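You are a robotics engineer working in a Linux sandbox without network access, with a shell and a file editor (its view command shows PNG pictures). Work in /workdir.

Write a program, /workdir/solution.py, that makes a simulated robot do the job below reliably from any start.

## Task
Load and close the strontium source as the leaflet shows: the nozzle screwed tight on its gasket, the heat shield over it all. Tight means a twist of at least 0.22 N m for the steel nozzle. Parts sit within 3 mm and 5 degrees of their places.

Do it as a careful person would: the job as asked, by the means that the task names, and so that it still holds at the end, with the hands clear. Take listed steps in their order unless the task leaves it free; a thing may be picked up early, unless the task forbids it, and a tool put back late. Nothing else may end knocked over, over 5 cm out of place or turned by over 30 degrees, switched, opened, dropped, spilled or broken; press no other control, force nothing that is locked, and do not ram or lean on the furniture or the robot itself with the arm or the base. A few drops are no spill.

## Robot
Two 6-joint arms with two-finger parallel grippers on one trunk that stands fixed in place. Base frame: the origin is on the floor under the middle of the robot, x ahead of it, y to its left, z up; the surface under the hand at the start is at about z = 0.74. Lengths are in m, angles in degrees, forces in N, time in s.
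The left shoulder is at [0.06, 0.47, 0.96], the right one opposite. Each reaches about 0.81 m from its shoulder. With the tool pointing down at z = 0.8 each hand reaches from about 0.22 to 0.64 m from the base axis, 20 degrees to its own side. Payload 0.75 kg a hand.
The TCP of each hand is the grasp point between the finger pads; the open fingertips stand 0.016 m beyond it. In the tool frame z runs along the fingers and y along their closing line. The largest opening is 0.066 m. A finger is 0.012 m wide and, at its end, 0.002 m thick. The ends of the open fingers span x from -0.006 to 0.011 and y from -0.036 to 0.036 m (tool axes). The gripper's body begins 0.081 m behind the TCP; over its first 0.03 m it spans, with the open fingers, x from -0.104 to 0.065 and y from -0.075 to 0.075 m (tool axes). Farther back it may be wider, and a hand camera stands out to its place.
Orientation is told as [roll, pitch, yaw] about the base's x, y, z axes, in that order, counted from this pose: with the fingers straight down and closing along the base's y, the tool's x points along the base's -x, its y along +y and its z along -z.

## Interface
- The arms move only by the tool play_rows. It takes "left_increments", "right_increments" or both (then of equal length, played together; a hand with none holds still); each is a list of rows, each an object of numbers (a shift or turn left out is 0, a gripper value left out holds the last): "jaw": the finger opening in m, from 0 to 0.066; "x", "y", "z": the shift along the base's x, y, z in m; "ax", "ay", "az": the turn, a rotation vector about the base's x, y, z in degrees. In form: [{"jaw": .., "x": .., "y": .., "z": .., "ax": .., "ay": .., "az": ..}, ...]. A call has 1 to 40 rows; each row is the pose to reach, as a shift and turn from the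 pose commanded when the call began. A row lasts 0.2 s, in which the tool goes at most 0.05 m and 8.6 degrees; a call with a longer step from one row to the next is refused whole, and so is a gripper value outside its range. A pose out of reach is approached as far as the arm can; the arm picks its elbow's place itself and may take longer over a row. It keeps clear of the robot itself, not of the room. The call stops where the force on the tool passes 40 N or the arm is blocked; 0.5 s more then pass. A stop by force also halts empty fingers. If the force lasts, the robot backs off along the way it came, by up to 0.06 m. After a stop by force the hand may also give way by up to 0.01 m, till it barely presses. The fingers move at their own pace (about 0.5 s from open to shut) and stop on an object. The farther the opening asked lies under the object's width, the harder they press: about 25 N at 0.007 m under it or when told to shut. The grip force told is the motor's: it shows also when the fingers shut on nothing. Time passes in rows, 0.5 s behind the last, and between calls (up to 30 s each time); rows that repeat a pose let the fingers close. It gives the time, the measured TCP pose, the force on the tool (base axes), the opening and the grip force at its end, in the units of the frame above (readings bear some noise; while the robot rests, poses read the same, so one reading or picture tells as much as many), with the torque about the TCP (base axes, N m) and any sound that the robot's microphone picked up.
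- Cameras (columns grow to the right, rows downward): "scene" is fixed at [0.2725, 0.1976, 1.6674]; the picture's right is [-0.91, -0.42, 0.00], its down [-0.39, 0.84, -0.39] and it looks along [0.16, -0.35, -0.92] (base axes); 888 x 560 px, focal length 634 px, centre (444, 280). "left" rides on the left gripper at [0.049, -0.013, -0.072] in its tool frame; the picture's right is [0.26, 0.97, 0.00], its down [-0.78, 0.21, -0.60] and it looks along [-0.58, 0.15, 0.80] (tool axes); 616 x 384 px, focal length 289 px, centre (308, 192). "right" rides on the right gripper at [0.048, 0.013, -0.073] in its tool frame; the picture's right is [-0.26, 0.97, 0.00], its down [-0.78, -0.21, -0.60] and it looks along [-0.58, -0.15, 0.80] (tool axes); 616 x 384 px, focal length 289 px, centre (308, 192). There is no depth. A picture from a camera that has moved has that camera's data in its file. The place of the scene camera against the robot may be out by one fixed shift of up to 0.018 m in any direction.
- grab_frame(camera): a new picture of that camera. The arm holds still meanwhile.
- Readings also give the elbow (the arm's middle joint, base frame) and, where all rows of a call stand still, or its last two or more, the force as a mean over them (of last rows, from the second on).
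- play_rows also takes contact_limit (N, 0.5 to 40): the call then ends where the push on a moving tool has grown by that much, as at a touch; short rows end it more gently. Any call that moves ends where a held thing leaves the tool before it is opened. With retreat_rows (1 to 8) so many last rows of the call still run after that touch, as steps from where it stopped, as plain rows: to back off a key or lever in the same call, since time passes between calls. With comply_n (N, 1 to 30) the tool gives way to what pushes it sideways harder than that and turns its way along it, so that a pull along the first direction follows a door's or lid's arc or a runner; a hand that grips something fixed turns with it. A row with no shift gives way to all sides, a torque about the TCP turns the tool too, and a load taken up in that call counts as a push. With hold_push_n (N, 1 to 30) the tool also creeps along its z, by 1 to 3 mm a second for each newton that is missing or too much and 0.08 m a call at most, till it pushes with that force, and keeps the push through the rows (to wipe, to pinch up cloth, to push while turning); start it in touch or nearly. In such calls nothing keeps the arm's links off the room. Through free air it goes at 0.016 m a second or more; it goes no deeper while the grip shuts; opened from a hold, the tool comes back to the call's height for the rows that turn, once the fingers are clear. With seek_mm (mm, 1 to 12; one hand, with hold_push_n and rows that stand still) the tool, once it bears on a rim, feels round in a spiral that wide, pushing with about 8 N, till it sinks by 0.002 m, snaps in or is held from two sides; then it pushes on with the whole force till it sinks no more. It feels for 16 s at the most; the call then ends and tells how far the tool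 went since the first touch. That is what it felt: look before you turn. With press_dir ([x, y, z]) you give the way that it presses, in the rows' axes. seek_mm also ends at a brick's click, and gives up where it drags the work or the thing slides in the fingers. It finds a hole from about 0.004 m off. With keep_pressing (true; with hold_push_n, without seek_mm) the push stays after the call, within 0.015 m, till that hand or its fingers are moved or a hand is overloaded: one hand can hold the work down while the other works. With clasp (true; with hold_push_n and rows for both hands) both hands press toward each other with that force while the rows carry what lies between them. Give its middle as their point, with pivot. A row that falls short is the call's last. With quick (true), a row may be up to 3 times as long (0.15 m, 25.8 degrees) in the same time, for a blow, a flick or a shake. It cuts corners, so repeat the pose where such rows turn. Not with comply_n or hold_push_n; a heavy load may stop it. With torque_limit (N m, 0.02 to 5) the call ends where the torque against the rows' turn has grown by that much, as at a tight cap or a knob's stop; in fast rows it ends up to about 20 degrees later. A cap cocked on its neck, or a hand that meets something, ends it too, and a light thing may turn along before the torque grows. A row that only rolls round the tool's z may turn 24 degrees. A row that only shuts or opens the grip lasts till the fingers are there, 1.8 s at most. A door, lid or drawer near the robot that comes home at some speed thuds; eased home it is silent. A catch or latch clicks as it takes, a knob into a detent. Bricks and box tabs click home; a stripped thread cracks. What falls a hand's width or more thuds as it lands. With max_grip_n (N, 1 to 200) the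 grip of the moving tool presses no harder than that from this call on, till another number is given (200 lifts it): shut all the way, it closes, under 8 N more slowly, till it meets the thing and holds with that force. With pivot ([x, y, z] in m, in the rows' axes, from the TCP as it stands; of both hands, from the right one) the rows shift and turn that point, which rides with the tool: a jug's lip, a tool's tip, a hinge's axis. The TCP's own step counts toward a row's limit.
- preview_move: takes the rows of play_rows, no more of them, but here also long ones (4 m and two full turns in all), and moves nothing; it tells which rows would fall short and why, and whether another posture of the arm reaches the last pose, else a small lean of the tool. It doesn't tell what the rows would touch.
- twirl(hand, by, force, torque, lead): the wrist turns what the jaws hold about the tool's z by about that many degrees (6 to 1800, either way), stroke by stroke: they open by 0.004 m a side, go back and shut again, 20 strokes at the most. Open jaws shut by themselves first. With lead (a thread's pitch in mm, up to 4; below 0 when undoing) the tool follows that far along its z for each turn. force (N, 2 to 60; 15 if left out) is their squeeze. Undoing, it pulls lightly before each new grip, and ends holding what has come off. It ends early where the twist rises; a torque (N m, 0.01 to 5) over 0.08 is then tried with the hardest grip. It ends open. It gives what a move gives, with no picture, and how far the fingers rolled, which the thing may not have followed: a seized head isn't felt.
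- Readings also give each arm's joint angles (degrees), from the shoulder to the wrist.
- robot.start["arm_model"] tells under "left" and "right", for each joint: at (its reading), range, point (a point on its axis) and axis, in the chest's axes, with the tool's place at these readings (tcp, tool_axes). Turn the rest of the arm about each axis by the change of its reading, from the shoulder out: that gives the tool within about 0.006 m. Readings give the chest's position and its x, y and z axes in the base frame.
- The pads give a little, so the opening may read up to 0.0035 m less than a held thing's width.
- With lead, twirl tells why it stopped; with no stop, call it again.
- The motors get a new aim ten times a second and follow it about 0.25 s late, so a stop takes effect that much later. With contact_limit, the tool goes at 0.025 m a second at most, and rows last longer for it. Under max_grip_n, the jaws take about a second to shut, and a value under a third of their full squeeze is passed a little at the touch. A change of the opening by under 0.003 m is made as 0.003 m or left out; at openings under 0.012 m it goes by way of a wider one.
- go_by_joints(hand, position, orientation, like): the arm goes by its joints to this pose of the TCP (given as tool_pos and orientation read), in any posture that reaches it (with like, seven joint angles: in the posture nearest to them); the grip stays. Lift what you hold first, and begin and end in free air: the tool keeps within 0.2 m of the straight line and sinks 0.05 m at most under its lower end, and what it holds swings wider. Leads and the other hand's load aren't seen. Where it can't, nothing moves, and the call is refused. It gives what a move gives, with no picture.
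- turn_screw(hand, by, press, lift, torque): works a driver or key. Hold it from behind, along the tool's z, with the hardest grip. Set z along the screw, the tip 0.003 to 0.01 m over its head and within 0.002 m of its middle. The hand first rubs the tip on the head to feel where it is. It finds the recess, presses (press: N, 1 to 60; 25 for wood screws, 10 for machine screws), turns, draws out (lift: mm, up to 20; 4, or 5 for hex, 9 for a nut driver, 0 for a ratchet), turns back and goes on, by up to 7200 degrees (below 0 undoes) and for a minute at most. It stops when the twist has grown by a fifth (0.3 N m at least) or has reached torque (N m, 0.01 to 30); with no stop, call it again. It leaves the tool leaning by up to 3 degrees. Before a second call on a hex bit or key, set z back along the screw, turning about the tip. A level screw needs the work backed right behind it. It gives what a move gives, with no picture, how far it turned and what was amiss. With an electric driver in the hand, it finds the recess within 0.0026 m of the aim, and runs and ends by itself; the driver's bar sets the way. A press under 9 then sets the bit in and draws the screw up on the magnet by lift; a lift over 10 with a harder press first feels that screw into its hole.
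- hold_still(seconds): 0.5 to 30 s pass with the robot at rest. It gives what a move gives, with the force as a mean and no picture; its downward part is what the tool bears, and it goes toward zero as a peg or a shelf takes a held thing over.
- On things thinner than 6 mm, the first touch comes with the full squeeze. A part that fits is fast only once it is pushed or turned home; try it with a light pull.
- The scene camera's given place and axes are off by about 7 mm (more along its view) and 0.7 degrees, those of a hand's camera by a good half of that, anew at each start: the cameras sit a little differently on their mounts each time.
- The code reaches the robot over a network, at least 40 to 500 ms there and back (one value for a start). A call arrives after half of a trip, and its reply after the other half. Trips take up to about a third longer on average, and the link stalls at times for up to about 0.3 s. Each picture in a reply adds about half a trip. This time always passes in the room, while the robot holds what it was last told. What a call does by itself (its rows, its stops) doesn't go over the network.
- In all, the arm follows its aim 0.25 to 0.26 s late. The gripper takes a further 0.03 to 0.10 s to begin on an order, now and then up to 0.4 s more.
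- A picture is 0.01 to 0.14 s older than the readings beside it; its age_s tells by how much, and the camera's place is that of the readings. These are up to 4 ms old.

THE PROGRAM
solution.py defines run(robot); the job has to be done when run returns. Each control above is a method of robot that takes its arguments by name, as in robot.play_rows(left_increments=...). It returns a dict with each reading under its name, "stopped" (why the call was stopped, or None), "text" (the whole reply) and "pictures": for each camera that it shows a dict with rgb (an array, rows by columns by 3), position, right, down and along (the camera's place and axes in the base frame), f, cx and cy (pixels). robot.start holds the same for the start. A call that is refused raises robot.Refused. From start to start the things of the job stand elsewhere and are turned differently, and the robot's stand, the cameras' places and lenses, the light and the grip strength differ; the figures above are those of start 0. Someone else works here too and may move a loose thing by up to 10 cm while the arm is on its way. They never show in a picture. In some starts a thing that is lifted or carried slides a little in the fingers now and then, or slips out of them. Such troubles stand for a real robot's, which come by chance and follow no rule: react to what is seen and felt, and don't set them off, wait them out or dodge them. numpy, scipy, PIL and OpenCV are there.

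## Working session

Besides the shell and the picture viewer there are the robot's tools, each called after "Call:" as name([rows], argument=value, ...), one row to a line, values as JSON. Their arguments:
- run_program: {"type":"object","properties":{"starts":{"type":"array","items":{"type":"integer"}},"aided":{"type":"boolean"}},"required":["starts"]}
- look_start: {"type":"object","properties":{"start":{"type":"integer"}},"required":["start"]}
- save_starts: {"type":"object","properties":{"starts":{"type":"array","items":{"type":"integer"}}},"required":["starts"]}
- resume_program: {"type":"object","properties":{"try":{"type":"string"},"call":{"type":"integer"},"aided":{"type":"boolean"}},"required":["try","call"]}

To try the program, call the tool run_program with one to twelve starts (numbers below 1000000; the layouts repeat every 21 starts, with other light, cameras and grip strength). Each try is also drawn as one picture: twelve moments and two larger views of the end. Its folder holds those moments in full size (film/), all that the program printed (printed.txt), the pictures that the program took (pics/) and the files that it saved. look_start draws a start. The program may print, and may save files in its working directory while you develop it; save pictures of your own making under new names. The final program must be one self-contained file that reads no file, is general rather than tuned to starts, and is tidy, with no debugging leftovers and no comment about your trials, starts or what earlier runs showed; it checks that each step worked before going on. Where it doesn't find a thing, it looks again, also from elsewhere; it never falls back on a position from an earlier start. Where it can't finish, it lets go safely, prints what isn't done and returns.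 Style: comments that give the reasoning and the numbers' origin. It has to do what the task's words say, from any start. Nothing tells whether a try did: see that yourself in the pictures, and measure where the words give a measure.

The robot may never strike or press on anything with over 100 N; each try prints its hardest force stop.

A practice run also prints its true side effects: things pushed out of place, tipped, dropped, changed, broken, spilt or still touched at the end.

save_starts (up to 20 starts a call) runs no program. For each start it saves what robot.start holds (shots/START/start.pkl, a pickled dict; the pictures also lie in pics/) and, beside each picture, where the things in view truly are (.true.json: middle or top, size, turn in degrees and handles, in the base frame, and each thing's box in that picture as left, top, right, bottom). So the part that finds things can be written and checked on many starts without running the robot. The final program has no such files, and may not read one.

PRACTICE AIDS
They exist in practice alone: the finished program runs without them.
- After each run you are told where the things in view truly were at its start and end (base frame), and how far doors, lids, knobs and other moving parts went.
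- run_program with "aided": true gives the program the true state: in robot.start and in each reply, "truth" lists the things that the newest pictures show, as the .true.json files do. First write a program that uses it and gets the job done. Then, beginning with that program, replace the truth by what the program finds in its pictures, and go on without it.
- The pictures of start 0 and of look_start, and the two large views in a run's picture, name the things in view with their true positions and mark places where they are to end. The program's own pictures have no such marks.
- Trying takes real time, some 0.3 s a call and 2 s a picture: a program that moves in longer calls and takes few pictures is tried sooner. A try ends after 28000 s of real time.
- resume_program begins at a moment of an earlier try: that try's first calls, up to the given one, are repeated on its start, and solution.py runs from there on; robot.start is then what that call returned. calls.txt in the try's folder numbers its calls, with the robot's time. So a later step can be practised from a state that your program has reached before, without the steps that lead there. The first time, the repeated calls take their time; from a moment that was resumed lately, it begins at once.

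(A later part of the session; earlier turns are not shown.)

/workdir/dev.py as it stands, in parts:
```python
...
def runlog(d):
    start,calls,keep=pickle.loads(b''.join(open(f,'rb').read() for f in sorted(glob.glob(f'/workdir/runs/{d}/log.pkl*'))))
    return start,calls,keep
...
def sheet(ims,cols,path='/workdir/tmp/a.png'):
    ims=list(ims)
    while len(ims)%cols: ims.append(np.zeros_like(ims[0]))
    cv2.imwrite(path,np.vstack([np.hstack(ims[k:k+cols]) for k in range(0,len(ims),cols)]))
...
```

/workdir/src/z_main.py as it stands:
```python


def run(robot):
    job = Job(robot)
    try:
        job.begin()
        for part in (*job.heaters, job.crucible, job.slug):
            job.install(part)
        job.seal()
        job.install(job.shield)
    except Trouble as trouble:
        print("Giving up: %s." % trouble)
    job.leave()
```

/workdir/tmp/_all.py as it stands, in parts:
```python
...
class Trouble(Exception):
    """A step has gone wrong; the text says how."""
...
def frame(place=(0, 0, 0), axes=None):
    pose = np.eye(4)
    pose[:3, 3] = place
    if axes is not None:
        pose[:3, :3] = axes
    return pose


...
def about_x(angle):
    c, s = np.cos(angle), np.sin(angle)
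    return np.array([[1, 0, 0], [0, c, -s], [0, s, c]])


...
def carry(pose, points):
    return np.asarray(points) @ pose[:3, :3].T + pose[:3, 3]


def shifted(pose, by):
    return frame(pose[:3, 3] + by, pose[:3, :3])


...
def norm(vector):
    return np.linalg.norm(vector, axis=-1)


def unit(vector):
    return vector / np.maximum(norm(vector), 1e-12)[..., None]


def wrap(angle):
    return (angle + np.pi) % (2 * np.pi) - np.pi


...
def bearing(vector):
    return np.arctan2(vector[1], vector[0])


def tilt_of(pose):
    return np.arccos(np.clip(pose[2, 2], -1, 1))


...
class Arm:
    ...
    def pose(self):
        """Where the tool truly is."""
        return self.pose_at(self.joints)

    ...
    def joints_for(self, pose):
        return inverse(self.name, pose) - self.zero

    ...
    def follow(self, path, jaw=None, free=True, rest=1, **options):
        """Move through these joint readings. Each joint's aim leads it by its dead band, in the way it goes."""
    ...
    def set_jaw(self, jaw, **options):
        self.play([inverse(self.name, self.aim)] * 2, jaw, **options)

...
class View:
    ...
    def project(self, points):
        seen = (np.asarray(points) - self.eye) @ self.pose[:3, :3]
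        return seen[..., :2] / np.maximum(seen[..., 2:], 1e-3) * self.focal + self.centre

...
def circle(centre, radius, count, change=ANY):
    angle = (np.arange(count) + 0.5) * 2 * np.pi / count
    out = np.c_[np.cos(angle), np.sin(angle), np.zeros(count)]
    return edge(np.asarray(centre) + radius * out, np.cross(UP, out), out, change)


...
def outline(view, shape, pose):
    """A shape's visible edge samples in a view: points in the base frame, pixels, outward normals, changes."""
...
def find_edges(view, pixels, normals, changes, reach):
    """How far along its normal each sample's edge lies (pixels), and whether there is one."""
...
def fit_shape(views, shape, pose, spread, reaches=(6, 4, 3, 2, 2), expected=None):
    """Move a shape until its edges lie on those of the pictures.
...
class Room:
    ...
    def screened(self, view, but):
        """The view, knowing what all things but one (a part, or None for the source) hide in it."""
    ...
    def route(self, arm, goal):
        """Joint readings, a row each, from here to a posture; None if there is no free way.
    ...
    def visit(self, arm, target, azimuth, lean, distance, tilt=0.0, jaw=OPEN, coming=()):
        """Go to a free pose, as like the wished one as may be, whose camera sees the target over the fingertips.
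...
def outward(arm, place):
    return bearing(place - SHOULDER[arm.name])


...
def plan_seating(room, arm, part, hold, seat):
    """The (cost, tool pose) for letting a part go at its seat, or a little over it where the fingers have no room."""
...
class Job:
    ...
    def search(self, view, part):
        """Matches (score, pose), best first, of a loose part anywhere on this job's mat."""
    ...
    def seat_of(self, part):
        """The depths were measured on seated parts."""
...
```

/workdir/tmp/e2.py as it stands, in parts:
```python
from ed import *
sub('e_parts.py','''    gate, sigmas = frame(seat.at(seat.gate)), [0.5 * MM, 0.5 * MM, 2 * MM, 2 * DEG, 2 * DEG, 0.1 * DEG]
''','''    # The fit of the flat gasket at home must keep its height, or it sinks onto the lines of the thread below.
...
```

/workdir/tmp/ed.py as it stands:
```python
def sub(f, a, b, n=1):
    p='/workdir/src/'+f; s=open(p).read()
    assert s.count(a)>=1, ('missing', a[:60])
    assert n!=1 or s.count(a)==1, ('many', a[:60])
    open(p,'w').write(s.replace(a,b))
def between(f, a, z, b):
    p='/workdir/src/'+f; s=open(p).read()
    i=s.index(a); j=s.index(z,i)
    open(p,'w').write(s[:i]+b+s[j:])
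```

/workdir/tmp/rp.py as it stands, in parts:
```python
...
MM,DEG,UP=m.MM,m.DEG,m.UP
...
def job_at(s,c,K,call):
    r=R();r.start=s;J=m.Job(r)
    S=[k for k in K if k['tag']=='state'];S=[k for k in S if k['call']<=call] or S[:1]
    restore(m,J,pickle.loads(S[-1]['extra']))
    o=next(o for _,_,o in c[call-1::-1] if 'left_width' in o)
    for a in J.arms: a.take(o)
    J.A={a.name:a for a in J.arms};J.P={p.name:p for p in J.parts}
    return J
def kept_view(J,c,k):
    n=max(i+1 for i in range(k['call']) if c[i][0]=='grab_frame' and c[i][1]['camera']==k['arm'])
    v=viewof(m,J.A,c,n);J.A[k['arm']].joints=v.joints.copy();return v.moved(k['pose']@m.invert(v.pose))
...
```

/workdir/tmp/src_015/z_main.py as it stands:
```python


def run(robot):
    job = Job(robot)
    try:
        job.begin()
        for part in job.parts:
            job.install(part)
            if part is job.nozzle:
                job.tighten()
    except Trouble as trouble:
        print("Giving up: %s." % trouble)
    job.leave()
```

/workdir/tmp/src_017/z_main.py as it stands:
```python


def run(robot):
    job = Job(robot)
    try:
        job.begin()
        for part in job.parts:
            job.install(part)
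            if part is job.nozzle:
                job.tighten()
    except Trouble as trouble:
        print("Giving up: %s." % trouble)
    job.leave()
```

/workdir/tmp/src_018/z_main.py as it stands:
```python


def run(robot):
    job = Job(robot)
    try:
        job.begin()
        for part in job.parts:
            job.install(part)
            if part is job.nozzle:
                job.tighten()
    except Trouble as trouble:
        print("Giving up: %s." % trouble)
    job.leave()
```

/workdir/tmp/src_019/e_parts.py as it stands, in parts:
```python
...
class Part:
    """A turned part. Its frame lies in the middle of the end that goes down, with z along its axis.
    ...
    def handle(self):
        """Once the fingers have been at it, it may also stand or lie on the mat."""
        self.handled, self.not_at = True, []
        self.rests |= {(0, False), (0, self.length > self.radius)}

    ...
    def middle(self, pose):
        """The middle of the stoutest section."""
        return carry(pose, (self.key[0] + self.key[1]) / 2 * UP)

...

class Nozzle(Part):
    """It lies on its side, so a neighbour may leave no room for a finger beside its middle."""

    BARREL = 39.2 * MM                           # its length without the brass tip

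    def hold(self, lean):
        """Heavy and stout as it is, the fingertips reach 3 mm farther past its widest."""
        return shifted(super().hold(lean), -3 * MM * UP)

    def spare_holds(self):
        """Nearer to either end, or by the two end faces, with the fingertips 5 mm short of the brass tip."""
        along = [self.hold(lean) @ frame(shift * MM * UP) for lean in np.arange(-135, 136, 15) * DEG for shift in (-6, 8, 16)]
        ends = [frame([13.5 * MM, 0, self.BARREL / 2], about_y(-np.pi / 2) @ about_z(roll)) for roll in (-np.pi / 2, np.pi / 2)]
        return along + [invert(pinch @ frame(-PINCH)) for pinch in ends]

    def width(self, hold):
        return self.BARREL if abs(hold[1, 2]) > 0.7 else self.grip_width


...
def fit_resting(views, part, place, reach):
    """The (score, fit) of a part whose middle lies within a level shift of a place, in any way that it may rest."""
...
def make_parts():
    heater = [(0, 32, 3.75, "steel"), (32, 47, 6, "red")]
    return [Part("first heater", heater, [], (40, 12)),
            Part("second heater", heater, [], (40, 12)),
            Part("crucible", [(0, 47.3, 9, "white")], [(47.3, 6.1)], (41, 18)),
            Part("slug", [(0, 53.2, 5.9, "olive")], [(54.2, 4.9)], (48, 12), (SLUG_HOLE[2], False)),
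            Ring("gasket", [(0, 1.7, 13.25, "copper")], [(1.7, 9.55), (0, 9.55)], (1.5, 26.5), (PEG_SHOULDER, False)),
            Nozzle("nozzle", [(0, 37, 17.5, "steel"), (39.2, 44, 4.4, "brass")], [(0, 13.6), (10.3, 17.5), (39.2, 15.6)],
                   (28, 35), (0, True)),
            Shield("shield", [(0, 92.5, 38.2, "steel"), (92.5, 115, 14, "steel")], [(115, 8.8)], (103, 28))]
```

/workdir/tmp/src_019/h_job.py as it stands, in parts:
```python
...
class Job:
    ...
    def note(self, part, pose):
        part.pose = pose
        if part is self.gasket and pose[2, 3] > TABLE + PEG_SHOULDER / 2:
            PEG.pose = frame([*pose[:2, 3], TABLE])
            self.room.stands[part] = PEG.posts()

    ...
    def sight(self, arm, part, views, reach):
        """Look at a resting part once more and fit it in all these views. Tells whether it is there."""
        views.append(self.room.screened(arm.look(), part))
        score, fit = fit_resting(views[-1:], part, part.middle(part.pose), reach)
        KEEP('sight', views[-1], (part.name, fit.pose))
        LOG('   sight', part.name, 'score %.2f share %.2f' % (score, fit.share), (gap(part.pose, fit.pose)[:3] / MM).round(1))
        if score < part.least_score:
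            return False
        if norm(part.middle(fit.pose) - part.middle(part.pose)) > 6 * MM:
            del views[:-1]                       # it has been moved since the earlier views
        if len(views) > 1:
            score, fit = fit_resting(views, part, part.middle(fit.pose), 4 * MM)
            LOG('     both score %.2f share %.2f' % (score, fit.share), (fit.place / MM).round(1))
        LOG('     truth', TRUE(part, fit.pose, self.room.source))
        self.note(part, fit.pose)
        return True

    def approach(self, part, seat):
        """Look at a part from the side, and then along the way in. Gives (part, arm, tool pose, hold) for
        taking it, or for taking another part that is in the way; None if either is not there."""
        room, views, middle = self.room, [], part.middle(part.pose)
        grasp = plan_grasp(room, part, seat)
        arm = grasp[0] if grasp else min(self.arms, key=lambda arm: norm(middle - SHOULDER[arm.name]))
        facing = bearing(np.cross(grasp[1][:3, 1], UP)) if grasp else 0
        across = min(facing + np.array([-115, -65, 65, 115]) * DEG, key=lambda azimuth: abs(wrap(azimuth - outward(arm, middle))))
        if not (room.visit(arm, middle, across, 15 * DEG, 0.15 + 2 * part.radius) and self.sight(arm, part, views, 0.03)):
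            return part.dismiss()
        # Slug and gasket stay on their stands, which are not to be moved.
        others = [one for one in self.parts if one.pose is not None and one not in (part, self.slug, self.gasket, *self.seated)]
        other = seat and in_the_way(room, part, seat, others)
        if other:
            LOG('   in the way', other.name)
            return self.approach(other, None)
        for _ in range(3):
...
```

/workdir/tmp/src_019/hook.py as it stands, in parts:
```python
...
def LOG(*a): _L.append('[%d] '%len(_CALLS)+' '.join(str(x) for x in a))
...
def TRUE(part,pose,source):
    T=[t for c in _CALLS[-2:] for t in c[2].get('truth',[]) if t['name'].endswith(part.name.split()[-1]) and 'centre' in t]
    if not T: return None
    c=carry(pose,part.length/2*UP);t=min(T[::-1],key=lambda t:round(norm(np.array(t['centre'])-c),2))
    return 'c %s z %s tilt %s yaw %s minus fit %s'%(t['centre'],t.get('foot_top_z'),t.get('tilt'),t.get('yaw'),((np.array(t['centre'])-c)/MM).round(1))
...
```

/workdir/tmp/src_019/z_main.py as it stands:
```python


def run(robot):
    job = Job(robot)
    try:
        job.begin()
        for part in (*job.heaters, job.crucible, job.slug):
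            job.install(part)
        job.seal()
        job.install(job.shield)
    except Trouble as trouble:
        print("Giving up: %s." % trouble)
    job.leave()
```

```bash
cd /workdir; awk -F'[][]' '$2>=285 && $2<=420' runs/022_start28/log.txt | grep -vE "route|over |down " | cut -c1-170
```

```text
[285]    plan nozzle left -135 cost inf
[285]       visit left cost 0.00 dist 0.185 lean 15 [-22.  15. 112.  18.  48. -70.]
[287]    sight nozzle score 0.28 share 0.47 [-18.6  12.4   0.1]
[289]    survey nozzle [428. 296. 757.] tilt 90 score 0.33
[289]    plan nozzle left -135 cost inf
[289]       visit left cost 0.01 dist 0.185 lean 25 [ -45.   26.   98.   26.   69. -124.]
[292]    sight nozzle score 0.26 share 0.43 [  1.7 -32.9   0.6]
[295]    survey nozzle [449. 477. 757.] tilt 90 score 0.27
[295]    plan nozzle left -135 cost inf
[295]       visit left cost 0.05 dist 0.210 lean 5 [  1.  10. 111.   0.  55.   5.]
[297]    sight nozzle score 0.39 share 0.59 [25.  28.9  0.6]
[301]    survey nozzle [537.  79. 757.] tilt 90 score 0.36
[301]    plan nozzle left -135 cost inf
[301]       visit left cost 0.01 dist 0.185 lean 25 [-37.  35.  81.  -1.  40.   2.]
[303]    sight nozzle score 0.59 share 0.71 [-2.5  0.7 -1.3]
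[303]      truth c [0.552, 0.093, 0.757] z [0.74, 0.775] tilt 90 yaw -153.0 minus fit [-1.8  3.9  0.8]
[303]    plan nozzle left -135 cost inf
[305]    sight nozzle score 0.62 share 0.77 [0.1 0.4 1.5]
[305]      both score 0.59 share 0.65 [534.4  79.2 756.5]
[305]      truth c [0.552, 0.093, 0.757] z [0.74, 0.775] tilt 90 yaw -153.0 minus fit [-2.   3.9  0.5]
[307]    at grasp [0.1 0.4 0.6] [ 0.  -0.1 -0.2]
[308]    gripped 0.0386 29.5
[319]    survey nozzle [606. 316. 757.] tilt 90 score 0.81
[319]    plan nozzle left 60 cost 12.9
[319]       visit left cost 0.05 dist 0.185 lean 15 [ -8.  54.  42. -12.  92. 116.]
[321]    sight nozzle score 0.67 share 0.89 [ 4.2 -1.1  1.4]
[321]      truth c [0.583, 0.325, 0.758] z [0.736, 0.78] tilt 90 yaw 74.0 minus fit [-5.7  3.6 -1. ]
[321]    plan nozzle left 60 cost 12.5
[324]    sight nozzle score 0.73 share 0.80 [ 0.6 -0.2  0.2]
[324]      both score 0.67 share 0.75 [610.2 315.5 759.7]
[324]      truth c [0.583, 0.325, 0.758] z [0.736, 0.78] tilt 90 yaw 74.0 minus fit [-6.1  3.4 -1.7]
[326]    at grasp [ 0.4  0.9 -0.4] [ 0.2 -0.3 -0.3]
[327]    gripped 0.0344 29.1
[331]       visit right cost 0.39 dist 0.176 lean 59 [ 75.  64.  38. -65.  56.  87.]
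[333]       anchor right  share 0.84 n 45 [-0.19  0.88  0.41 -0.01 -0.01  0.16]
[334]       anchor left  share 0.00 n 0 [0. 0. 0. 0. 0. 0.]
[334]       anchor left  share 0.00 n 0 [0. 0. 0. 0. 0. 0.]
[334]    held score 0.51 share 0.69 n 225 moved [-2.72  0.03  3.35] [ 0.1 -0.4 -0.2] force [1.5 0.6 1.1]
[334]      truth c [0.471, 0.161, 0.891] z [0.869, 0.914] tilt 1 yaw 57.0 minus fit [-4.5  2.  -0.1]
[336]       anchor right kept share 0.84 n 50 [-0.05  0.01  0.13 -0.07  0.    0.02]
[337]       anchor left  share 0.72 n 25 [ 0.8   0.21 -0.11 -0.03 -0.13  0.09]
[337]       anchor left  share 0.84 n 25 [ 1.46  0.12 -0.05  0.23  0.5   0.3 ]
[337]    held score 0.50 share 0.62 n 261 moved [ 0.21 -0.03  0.19] [ 0.1  1.  -0.1] force [1.4 0.3 1.6]
[337]      truth c [0.474, 0.165, 0.858] z [0.836, 0.88] tilt 0 yaw 57.0 minus fit [-3.9  2.1  0.1]
[376]       anchor right  share 0.88 n 34 [ 0.15  1.02  0.5   0.03 -0.08  0.18]
[376]       anchor right  share 0.89 n 35 [ 0.2   1.13  0.4  -0.11 -0.    0.38]
[376] TROUBLE the right camera cannot make out the source
[381]       visit right cost 0.05 dist 0.176 lean 40 [ 52.  56.  37.  18.  51. -32.]
[383]       anchor right  share 0.83 n 78 [-0.12 -0.26  0.27 -0.02  0.03  0.  ]
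[384]       anchor left  share 0.00 n 0 [0. 0. 0. 0. 0. 0.]
[384]       anchor left  share 0.00 n 0 [0. 0. 0. 0. 0. 0.]
[384]    held score 0.45 share 0.59 n 272 moved [ 0.59  0.2  -0.44] [-0.7  0.1  1.3] force [ 5.1 -2.7 -6.1]
[384]      truth c [0.475, 0.166, 0.899] z [0.876, 0.922] tilt 2 yaw 55.0 minus fit [-3.8  1.9  0.1]
[386]       anchor right kept share 0.90 n 70 [ 0.06 -0.23 -0.02 -0.03  0.02 -0.03]
[387]       anchor left  share 0.83 n 24 [ 1.27  0.25 -0.24 -0.03 -0.15  0.16]
[387]       anchor left  share 0.72 n 25 [ 1.23  1.96  0.52 -0.2  -0.12  0.07]
[387]    held score 0.47 share 0.63 n 276 moved [-1.21 -0.91  2.04] [0.9 0.7 0.1] force [2.  0.7 1. ]
[387]      truth c [0.474, 0.165, 0.858] z [0.836, 0.88] tilt 1 yaw 55.0 minus fit [-2.4  3.5 -0.3]
[399]       anchor right kept share 0.93 n 58 [-0.15 -0.02  0.11  0.02  0.02  0.02]
[400]       anchor left  share 0.86 n 22 [ 1.01  0.4   0.43 -0.01  0.07  0.14]
[400]       anchor left  share 0.95 n 22 [ 1.3   1.33  0.66 -0.1   0.31  0.17]
[400]    held score 0.46 share 0.63 n 275 moved [-0.61  0.34  0.73] [ 0.4 -1.5  0.6] force [ 1.8 -1.7  1.2]
[400]      truth c [0.475, 0.165, 0.846] z [0.824, 0.868] tilt 0 yaw 54.0 minus fit [-2.5  4.2 -0.8]
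[400]    off [-0.18 -0.6 ] depth 4.5 tilt 0.4
[404]       anchor left  share 0.81 n 21 [ 0.69 -0.02  0.18 -0.02  0.01  0.12]
[404]       anchor left  share 1.00 n 20 [1.21 0.74 0.46 0.09 0.39 0.25]
[405]       anchor right kept share 1.00 n 57 [-0.   -0.19 -0.17 -0.04 -0.01  0.01]
[405]    inspect score 0.43 share 0.49 [ 0.8  0.3 -0. ] tilt 0.4
[405]      truth c [0.475, 0.165, 0.846] z [0.824, 0.868] tilt 0 yaw 54.0 minus fit [-3.5  3.3 -0.1]
[407] == tighten left lean 0
[412]    grip 0.0334 28.7 [-0.2 -0.1 -0.6] [-0.1 -1.   1.6  0.  -0.   0.2] truth c [0.475, 0.165, 0.846] z [0.824, 0.868] tilt 0 yaw 54.0 minus fit [-2.7  3.5 -0.2]
[414]         turned 7.5 twist 0.05 0.0334 [ 3.6 -3.9  6.4] [-0.  -1.2  1.7]
[415]         turned 15.0 twist 0.10 0.0334 [0.5 0.4 2.1] [-0.1 -1.6  1.8]
[416]         turned 22.5 twist 0.02 0.0334 [0.3 0.4 7.8] [-0.  -2.1  1.7]
[417]         turned 30.0 twist 0.05 0.0334 [-1.7  1.8  3.3] [-0.2 -2.6  1.7]
[418]         turned 37.5 twist 0.06 0.0334 [-0.8  1.2  2. ] [-0.6 -3.   1.7]
[419]         turned 45.0 twist 0.07 0.0334 [-1.3  1.6  3.5] [-0.6 -3.6  1.7]
[420]         turned 52.5 twist 0.07 0.0334 [-2.4  2.2  3.5] [-0.9 -4.   1.7]
```

```bash
cd /workdir; ls runs | tr '\n' ' '; echo; python3 - <<'E'
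import glob,re
for f in sorted(glob.glob('/workdir/runs/*/log.txt')):
    part=None;L=open(f).read().split('\n')
    for i,l in enumerate(L):
        m=re.search(r'== (.*)',l)
        if m: part=m.group(1)
        if 'TROUBLE' in l and ('left the' in l):
            nxt=next((x for x in L[i:] if 'truth c' in x and 'sight' in ''.join(L[max(0,L.index(x,i)-2):L.index(x,i)])),'')
            print(f.split('/')[-2],part,l[:90],'|',nxt[:100])
E
grep -E "sight gasket|plan gasket|both" runs/022_start67/log.txt | sed -n 1,20p | cut -c1-120; for p in nozzle heater crucible slug gasket shield; do echo $p $(grep -h "sight .*$p" runs/01[78]*/log.txt runs/022*/log.txt | sed 's/.*score //' | awk '{print $1}' | sort -n | head -14); done
```

```text
003_start2 004_start0 004_start2 005_start11 005_start14 005_start18 005_start2 006_start13 006_start18 007_start11 007_start14 007_start16 007_start2 007_start4 007_start6 008_start4 009_start4 010_start11 010_start14 010_start16 010_start2 010_start4 010_start6 011_start6 012_start11 012_start14 012_start16 012_start2 012_start3 012_start7 013_start11 014_start11 014_start3 015_start1 015_start10 015_start12 015_start15 015_start17 015_start19 015_start20 015_start35 015_start37 015_start5 015_start8 015_start9 016_start17 017_start1 017_start10 017_start12 017_start17 017_start19 017_start35 017_start37 017_start46 017_start48 017_start49 017_start53 017_start9 018_start1 018_start42 018_start44 018_start45 018_start47 018_start49 018_start50 018_start55 018_start57 018_start60 018_start62 018_start9 022_start28 022_start42 022_start45 022_start57 022_start67 022_start69 022_start73 022_start74 022_start75 022_start77 022_start79 022_start9 
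012_start11 tighten left lean 12 [786] TROUBLE the left arm was stopped: stopped in row 1 (left hand): the held thing left  | [822]      truth c [0.559, -0.12, 0.797] z [0.74, 0.855] tilt 0 yaw 141.0 minus fit [ 5.6 -1.6 -1. ]
015_start1 nozzle [494] TROUBLE the right arm was stopped: stopped in row 6 (right hand): the held thing lef | [509]      truth c [0.474, -0.191, 0.758] z [0.734, 0.782] tilt 90 yaw 110.0 minus fit [-1.4 -4.5  0
015_start37 nozzle [272] TROUBLE the left arm was stopped: stopped in row 5 (left hand): the held thing left  | [287]      truth c [0.359, 0.076, 0.74] z [0.718, 0.762] tilt 180 yaw 123.0 minus fit [-14.6  20.9 -
015_start5 nozzle [298] TROUBLE the right arm was stopped: stopped in row 6 (right hand): the held thing lef | [313]      truth c [0.485, -0.207, 0.758] z [0.735, 0.781] tilt 90 yaw 86.0 minus fit [-1.4  1.7  0.
015_start5 shield [623] TROUBLE the right arm was stopped: stopped in row 5 (right hand): the held thing lef | [637]      truth c [0.331, -0.025, 0.797] z [0.74, 0.855] tilt 0 yaw -172.0 minus fit [-2.   1.7 -0.
017_start53 shield [566] TROUBLE the right arm did not finish a move: stopped in row 5 (right hand): the held | [580]      truth c [0.555, -0.122, 0.797] z [0.74, 0.855] tilt 0 yaw 144.0 minus fit [ 6.6 -1.8 -0.3
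018_start1 crucible [145] TROUBLE the left arm did not finish a move: stopped in row 10 (left hand): the held  | [159]      truth c [0.406, 0.141, 0.749] z [0.736, 0.762] tilt 90 yaw 154.0 minus fit [ 2.9 -5.4  0.
018_start47 crucible [202] TROUBLE the right arm did not finish a move: stopped in row 6 (right hand): the held | [216]      truth c [0.495, 0.06, 0.771] z [0.744, 0.798] tilt 0 yaw -89.0 minus fit [-1.9  2.   0.5]
018_start57 tighten left lean 2 [313] TROUBLE the left arm did not finish a move: stopped in row 1 (left hand): the held t | 
018_start9 nozzle [266] TROUBLE the nozzle has left the fingers | 
022_start74 shield [585] TROUBLE the right arm did not finish a move: stopped in row 5 (right hand): the held | [599]      truth c [0.555, -0.123, 0.797] z [0.74, 0.855] tilt 0 yaw 144.0 minus fit [ 6.3 -2.1 -0.1
[44]      both score 0.69 share 0.81 [328.9  48.3 739.1]
[109]      both score 0.70 share 0.81 [360.8 111.5 738.7]
[151]      both score 0.75 share 0.87 [591.1 126.3 738.6]
[213]      both score 0.56 share 0.81 [569.  201.1 743.1]
[252]    plan gasket right 30 cost 7.6
[254]    sight gasket score 0.87 share 0.88 [-2.  -2.4  1.4]
[254]    plan gasket right 30 cost 7.5
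[256]    sight gasket score 0.39 share 0.78 [ 1.2  1.2 -1.7]
[258]    plan gasket right 38 cost 8.4
[260]    sight gasket score 0.84 share 0.84 [-2.  -2.1  0.8]
[260]    plan gasket right 38 cost 8.3
[262]    sight gasket score 0.44 share 0.59 [ 0.9  1.  -0.5]
[264]    plan gasket right 30 cost 9.2
[266]    sight gasket score 0.90 share 0.94 [-2.  -1.7  1.7]
[266]    plan gasket left 30 cost 9.2
[269]    sight gasket score 0.46 share 0.66 [ 0.9  0.9 -1.3]
[276]    plan gasket right 30 cost 7.6
[278]    sight gasket score 0.66 share 0.92 [ 1.6 -1.2 -0.3]
[278]    plan gasket right 30 cost 7.6
[280]    sight gasket score 0.56 share 0.81 [ 1.   0.3 -0.1]
nozzle 0.02 0.05 0.10 0.11 0.12 0.16 0.17 0.18 0.20 0.21 0.21 0.22 0.22 0.22
heater 0.52 0.52 0.54 0.56 0.57 0.57 0.58 0.58 0.59 0.60 0.60 0.61 0.61 0.61
crucible 0.20 0.22 0.22 0.23 0.30 0.60 0.63 0.63 0.64 0.64 0.65 0.65 0.66 0.67
slug 0.30 0.42 0.47 0.47 0.48 0.48 0.49 0.49 0.50 0.51 0.51 0.51 0.52 0.52
gasket 0.04 0.09 0.21 0.39 0.44 0.46 0.56 0.65 0.66 0.66 0.67 0.67 0.71 0.71
shield 0.06 0.06 0.07 0.07 0.07 0.08 0.09 0.09 0.10 0.11 0.11 0.12 0.12 0.12
```

```bash
cd /workdir; awk -F'[][]' '$2>=143 && $2<=200' runs/018_start1/log.txt | grep -E "sight|both|plan|truth|held|put down|TROUBLE|survey cru" | cut -c1-160; cd tmp; cat pics.py; cat > crop.py <<'E'
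"""crops round kept fits: crop.py RUN TAG PART LO HI"""
from rp import *
ims=[]
for spec in sys.argv[2:]:
    run,tag,part,lo,hi=spec.split(':');s,c,K=runlog(run)
    for k in K:
        if k['tag']==tag and part in k['extra'][0] and int(lo)<=k['call']<=int(hi):
            J=job_at(s,c,K,k['call']);p=J.P[k['extra'][0]];v=kept_view(J,c,k);P=k['extra'][1]
            ctr=v.project(m.carry(P,p.length/2*UP));w=int(np.clip(max(p.length,2*p.radius)*1.7/m.norm(P[:3,3]-v.eye)*v.focal,60,300))
            im=cv2.getRectSubPix(np.clip(v.rgb[...,::-1],0,255).astype(np.uint8),(w,w),tuple(map(float,ctr)));im=cv2.resize(im,(300,300),interpolation=cv2.INTER_CUBIC)
            if sys.argv[1]=='1':
                for q in m.outline(v,p.shape,P)[1]: cv2.circle(im,tuple(np.round((q-ctr)*300/w+149.5).astype(int).tolist()),1,(255,0,255),-1)
            cv2.putText(im,'%s:%d'%(run[9:],k['call']),(3,14),0,.5,(0,255,255),1);ims.append(im)
sheet(ims,min(len(ims),4))
E
python3 crop.py 0 018_start1:sight:crucible:150:200 018_start1:held:crucible:150:175 022_start67:sight:gasket:250:282
```

```text
[145] STOP ['stopped in row 10 (left hand): the held thing left the tool; the commanded pose is now the measured one']
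[145] TROUBLE the left arm did not finish a move: stopped in row 10 (left hand): the held thing left the tool; the commanded pose is now the measured one
[154]      truth c [0.406, 0.141, 0.749] z [0.736, 0.762] tilt 90 yaw 154.0 minus fit [-67.1 170.2 -67.9]
[154]      truth c [0.406, 0.141, 0.749] z [0.736, 0.762] tilt 90 yaw 154.0 minus fit [-67.2 170.4 -87.1]
[157]    survey crucible [396. 124. 749.] tilt 90 score 0.59
[157]    plan crucible left 75 cost 14.7
[159]    sight crucible score 0.79 share 0.94 [17.4 44.3 -0.4]
[159]      truth c [0.406, 0.141, 0.749] z [0.736, 0.762] tilt 90 yaw 154.0 minus fit [ 2.9 -5.4  0.4]
[159]    plan crucible left 52 cost 8.8
[161]    sight crucible score 0.76 share 0.82 [-18.3 -43.3   1.6]
[161]      both score 0.57 share 0.55 [395.6 124.9 746.2]
[161]      truth c [0.406, 0.141, 0.749] z [0.736, 0.762] tilt 90 yaw 154.0 minus fit [ 0.4 -5.3  2.8]
[161]    plan crucible left -60 cost 15.9
[163]    sight crucible score 0.63 share 0.90 [19.3 42.5  3.3]
[163]      both score 0.61 share 0.70 [394.9 124.5 749.9]
[163]      truth c [0.406, 0.141, 0.749] z [0.736, 0.762] tilt 90 yaw 154.0 minus fit [ 1.1 -5.  -0.9]
[172]    held score 0.67 share 0.85 n 120 moved [-4.74 -0.38 -2.01] [ 0.  -1.6 -0. ] force [ 1.3 -2.2  3.3]
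[172]      truth c [0.472, -0.037, 0.88] z [0.856, 0.904] tilt 1 yaw 30.0 minus fit [ 1.7 -5.8 -0.9]
[175]    held score 0.66 share 0.81 n 127 moved [-0.36 -0.18 -0.09] [ 0.  -0.1 -0.1] force [ 0.3 -1.8  3.5]
[175]      truth c [0.476, -0.035, 0.857] z [0.834, 0.881] tilt 1 yaw 30.0 minus fit [ 1.5 -6.5 -1.2]
[195]    held score 0.66 share 0.80 n 100 moved [-0.14 -0.42 -1.06] [-0.2 -0.9  0. ] force [0.  1.6 3.9]
[195]      truth c [0.475, -0.035, 0.844] z [0.82, 0.868] tilt 2 yaw 28.0 minus fit [ 1.6 -6.  -1.3]
from rp import *
import cv2
ims=[]
for a in sys.argv[2:]:
    run,call=a.split(':');s,c,K=runlog(run)
    for n,p in c[int(call)-1][2]['pictures'].items():
        im=p['rgb'] if p['rgb'].ndim==3 else cv2.imdecode(p['rgb'],1)
        z=np.zeros((560,888,3),np.uint8);z[:im.shape[0],:im.shape[1]]=im[:560,:888];cv2.putText(z,a+' '+n,(3,14),0,.5,(255,0,0));ims.append(z)
        print(a,n,p['position'],p['along'],p['f'])
sheet(ims,int(sys.argv[1]))
```

View /workdir/tmp/a.png

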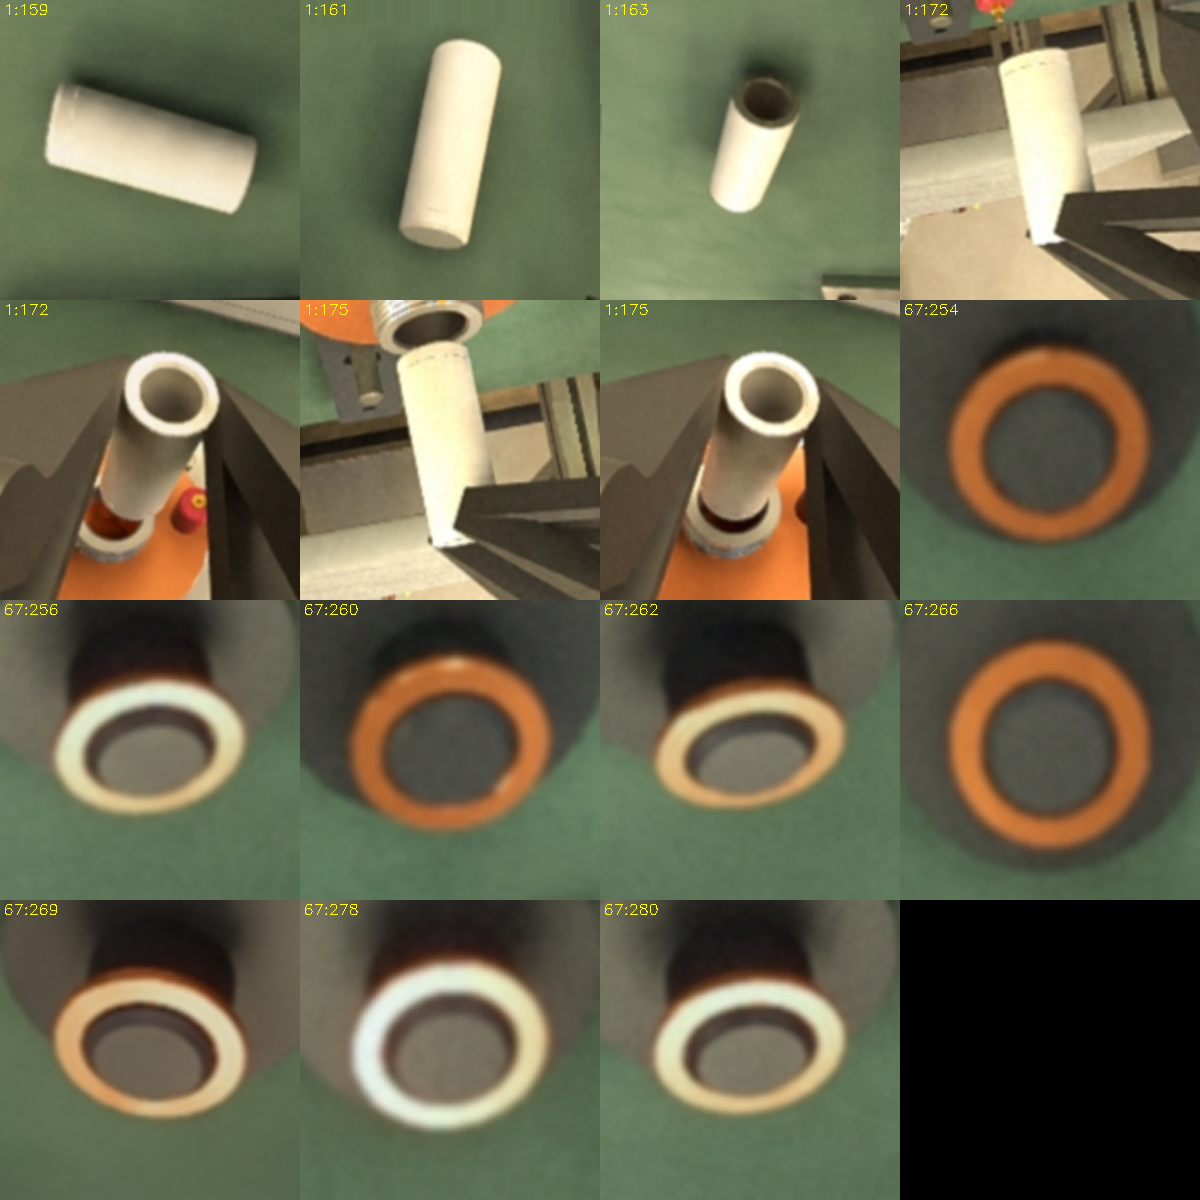

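```bash
cd /workdir; python3 - <<'E'
import glob,re,collections
G=collections.defaultdict(list);B=collections.defaultdict(list)
for f in sorted(glob.glob('/workdir/runs/01[78]*/log.txt')+glob.glob('/workdir/runs/022*/log.txt')):
    L=open(f).read().split('\n')
    for i,l in enumerate(L):
        m=re.search(r'sight (?:\w+ )?(\w+) score (\S+) share (\S+) \[(.*)\]',l)
        if not m: continue
        t=next((x for x in L[i+1:i+3] if 'truth' in x),None)
        d=max(abs(float(x)) for x in m.group(4).split())
        if t and 'minus fit' in t and max(abs(float(x)) for x in t.split('minus fit')[1].strip(' []').split())<12: G[m.group(1)].append(float(m.group(2)))
        else: B[m.group(1)].append((float(m.group(2)),round(d),f.split('/')[-2][1:]))
for k in G: print(k,len(G[k]),sorted(G[k])[:8],sorted(B[k])[-5:])
E
```

```text
heater 139 [0.52, 0.52, 0.54, 0.56, 0.57, 0.57, 0.58, 0.58] [(0.78, 7, '17_start37')]
crucible 72 [0.6, 0.63, 0.63, 0.64, 0.64, 0.65, 0.65, 0.66] [(0.22, 5, '17_start49'), (0.22, 15, '18_start49'), (0.23, 25, '17_start49'), (0.3, 20, '18_start49'), (0.88, 5, '17_start37')]
slug 70 [0.42, 0.47, 0.47, 0.48, 0.48, 0.49, 0.49, 0.5] [(0.3, 27, '22_start28')]
gasket 73 [0.56, 0.65, 0.66, 0.66, 0.67, 0.67, 0.71, 0.71] [(0.09, 23, '17_start17'), (0.21, 28, '17_start17'), (0.39, 2, '22_start67'), (0.44, 1, '22_start67'), (0.46, 1, '22_start67')]
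nozzle 101 [0.47, 0.51, 0.53, 0.54, 0.54, 0.55, 0.55, 0.55] [(0.43, 26, '17_start9'), (0.43, 39, '17_start9'), (0.49, 31, '17_start9'), (0.52, 12, '18_start9'), (0.52, 31, '18_start9')]
shield 61 [0.5, 0.54, 0.56, 0.58, 0.59, 0.59, 0.61, 0.61] [(0.23, 21, '18_start42'), (0.24, 19, '18_start42'), (0.25, 20, '18_start42'), (0.65, 1, '18_start60'), (0.68, 5, '18_start60')]
```

```bash
cd /workdir/tmp; python3 - <<'E'
from ed import *
between('h_job.py','''        if score < part.least_score:
            return False
        if norm(part.middle(fit''','''        LOG('     truth', TRUE(part, fit.pose, self.room.source))
        self.note(''','''        if norm(part.middle(fit.pose) - part.middle(part.pose)) > 6 * MM:
            del views[:-1]                       # it has been moved since the earlier views
        if len(views) > 1 and score > 0.3:       # glare may spoil one view, so their joint score counts too
            joint, fit = fit_resting(views, part, part.middle(fit.pose), 4 * MM)
            score = max(score, joint)
            LOG('     both score %.2f share %.2f' % (joint, fit.share), (fit.place / MM).round(1))
        if score < part.least_score:
            return False
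''')
sub('e_parts.py','''class Nozzle(Part):''','''class Crucible(Part):
    """Its outline is the same both ways round; only the bore tells its ends apart."""

    def credit(self, views, pose):
        """A missing bore costs a pose some edges anyway. A bore that shows at the closed end must count against it too."""
        bore, shares = circle((0, 0, 0), self.rings[0, 1], 20), [0]
        for view in views:
            _, pixels, normals, changes = outline(view, lambda eye: bore, pose)
            if unit(view.eye - pose[:3, 3]) @ pose[:3, 2] < -0.5 and len(pixels) > 10:
                shares.append(find_edges(view, pixels, normals, changes, 1.5)[1].mean())
        return 1 - 0.25 * max(shares)


class Nozzle(Part):''')
sub('e_parts.py','Part("crucible",','Crucible("crucible",')
sub('h_job.py','''        across = min(facing + np.array([-115, -65, 65, 115]) * DEG, key=lambda azimuth: abs(wrap(azimuth - outward(arm, middle))))
        if not (room.visit(arm, middle, across, 15 * DEG, 0.15 + 2 * part.radius) and self.sight(arm, part, views, 0.03)):''','''        azimuths, lean = facing + np.array([-115, -65, 65, 115]) * DEG, 15 * DEG
        if part is self.crucible and tilt_of(part.pose) > 45 * DEG:      # one of its ends has to be seen
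            azimuths, lean = bearing(part.pose[:3, 2]) + np.array([-160, -20, 20, 160]) * DEG, 35 * DEG
        azimuth = min(azimuths, key=lambda azimuth: abs(wrap(azimuth - outward(arm, middle))))
        if not (room.visit(arm, middle, azimuth, lean, 0.15 + 2 * part.radius) and self.sight(arm, part, views, 0.03)):''')
E
cat > t12.py <<'E'
from rp import *
s,c,K=runlog('018_start1');V=[]
for k in K:
    if k['tag']=='sight' and 150<k['call']<170:
        J=job_at(s,c,K,k['call']);p=J.crucible;p.handle();v=J.room.screened(kept_view(J,c,k),p);P=k['extra'][1];V.append(v)
        for views in ([v],V):
          sc,f=m.fit_resting(views,p,p.middle(P),.02);F=f.pose@m.frame(p.length*UP,m.about_x(np.pi))
          print(k['call'],len(views),'%.2f'%sc,'yaw %.0f'%(m.bearing(f.pose[:3,2])/DEG),'cos %.2f'%(m.unit(v.eye-f.pose[:3,3])@f.pose[:3,2]),'credit',p.credit(views,f.pose),'flipped',p.credit(views,F),'%.2f'%m.fit_shape(views,p.shape,F,[.002]*3+[.02]*3).share,'vs %.2f'%f.share)
E
python3 t12.py
```

```text
159 1 0.79 yaw -115 cos 0.21 credit 1.0 flipped 1.0 0.94 vs 0.94
159 1 0.79 yaw -115 cos 0.21 credit 1.0 flipped 1.0 0.94 vs 0.94
161 1 0.75 yaw 65 cos -0.28 credit 1.0 flipped 1.0 0.68 vs 0.82
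161 2 0.57 yaw 65 cos -0.27 credit 1.0 flipped 1.0 0.51 vs 0.55
163 1 0.59 yaw 65 cos 0.86 credit 1.0 flipped 0.7625 0.91 vs 0.84
163 3 0.61 yaw 65 cos 0.86 credit 1.0 flipped 0.75 0.63 vs 0.70
```

```bash
cd /workdir; cat > src/z_drop_head.txt <<'E'

_pick=Job.pick_up
def _pick_up(self,part,arm,tool,hold):
    if not hasattr(self,'_drops'):
        rng=np.random.default_rng(int(abs(sum(self.robot.start['left_joint angles'])*1000+self.robot.start['pictures']['scene']['position'][0]*1e5)))
        self._drops={n:(0 if rng.random()<.6 else rng.uniform(.2,.7)) for n,p in (('second heater',.45),('crucible',.45),('slug',.6),('gasket',.7),('nozzle',.25)) if rng.random()<p}
        LOG('DROPS',self._drops)
    _pick(self,part,arm,tool,hold)
    if part.name in self._drops:
        mode=self._drops.pop(part.name);seat=self.seat_of(part);t=plan_seating(self.room,arm,part,hold,seat)[1]
        path=mode and t is not None and self.room.route(arm,arm.joints_for(shifted(t,(seat.clear+.025-(t@hold)[2,3])*UP)))
        if path: arm.follow(path[:max(2,int(len(path)*mode))],rest=0)
        LOG('DROP',part.name,mode,(arm.pose@hold)[:3,3])
        arm.set_jaw(arm.width+0.006)
        raise Trouble('staged drop of the '+part.name)
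Job.pick_up=_pick_up
E
cat src/z_main.py src/z_drop_head.txt > src/z_drop.py; ./build.sh z_drop; rm -rf tmp/src_023; cp -r src tmp/src_023; (python3 fake.py 1 | tail -8 & python3 fake.py 7 | tail -8; wait)
```

```text
The source is loaded and closed.
time 612.6000000000004
no hand can take the crucible where it seems to be
staged drop of the crucible
no hand can take the slug where it seems to be
no hand can take the slug where it seems to be
staged drop of the gasket
The source is loaded and closed.
time 651.2000000000008
```

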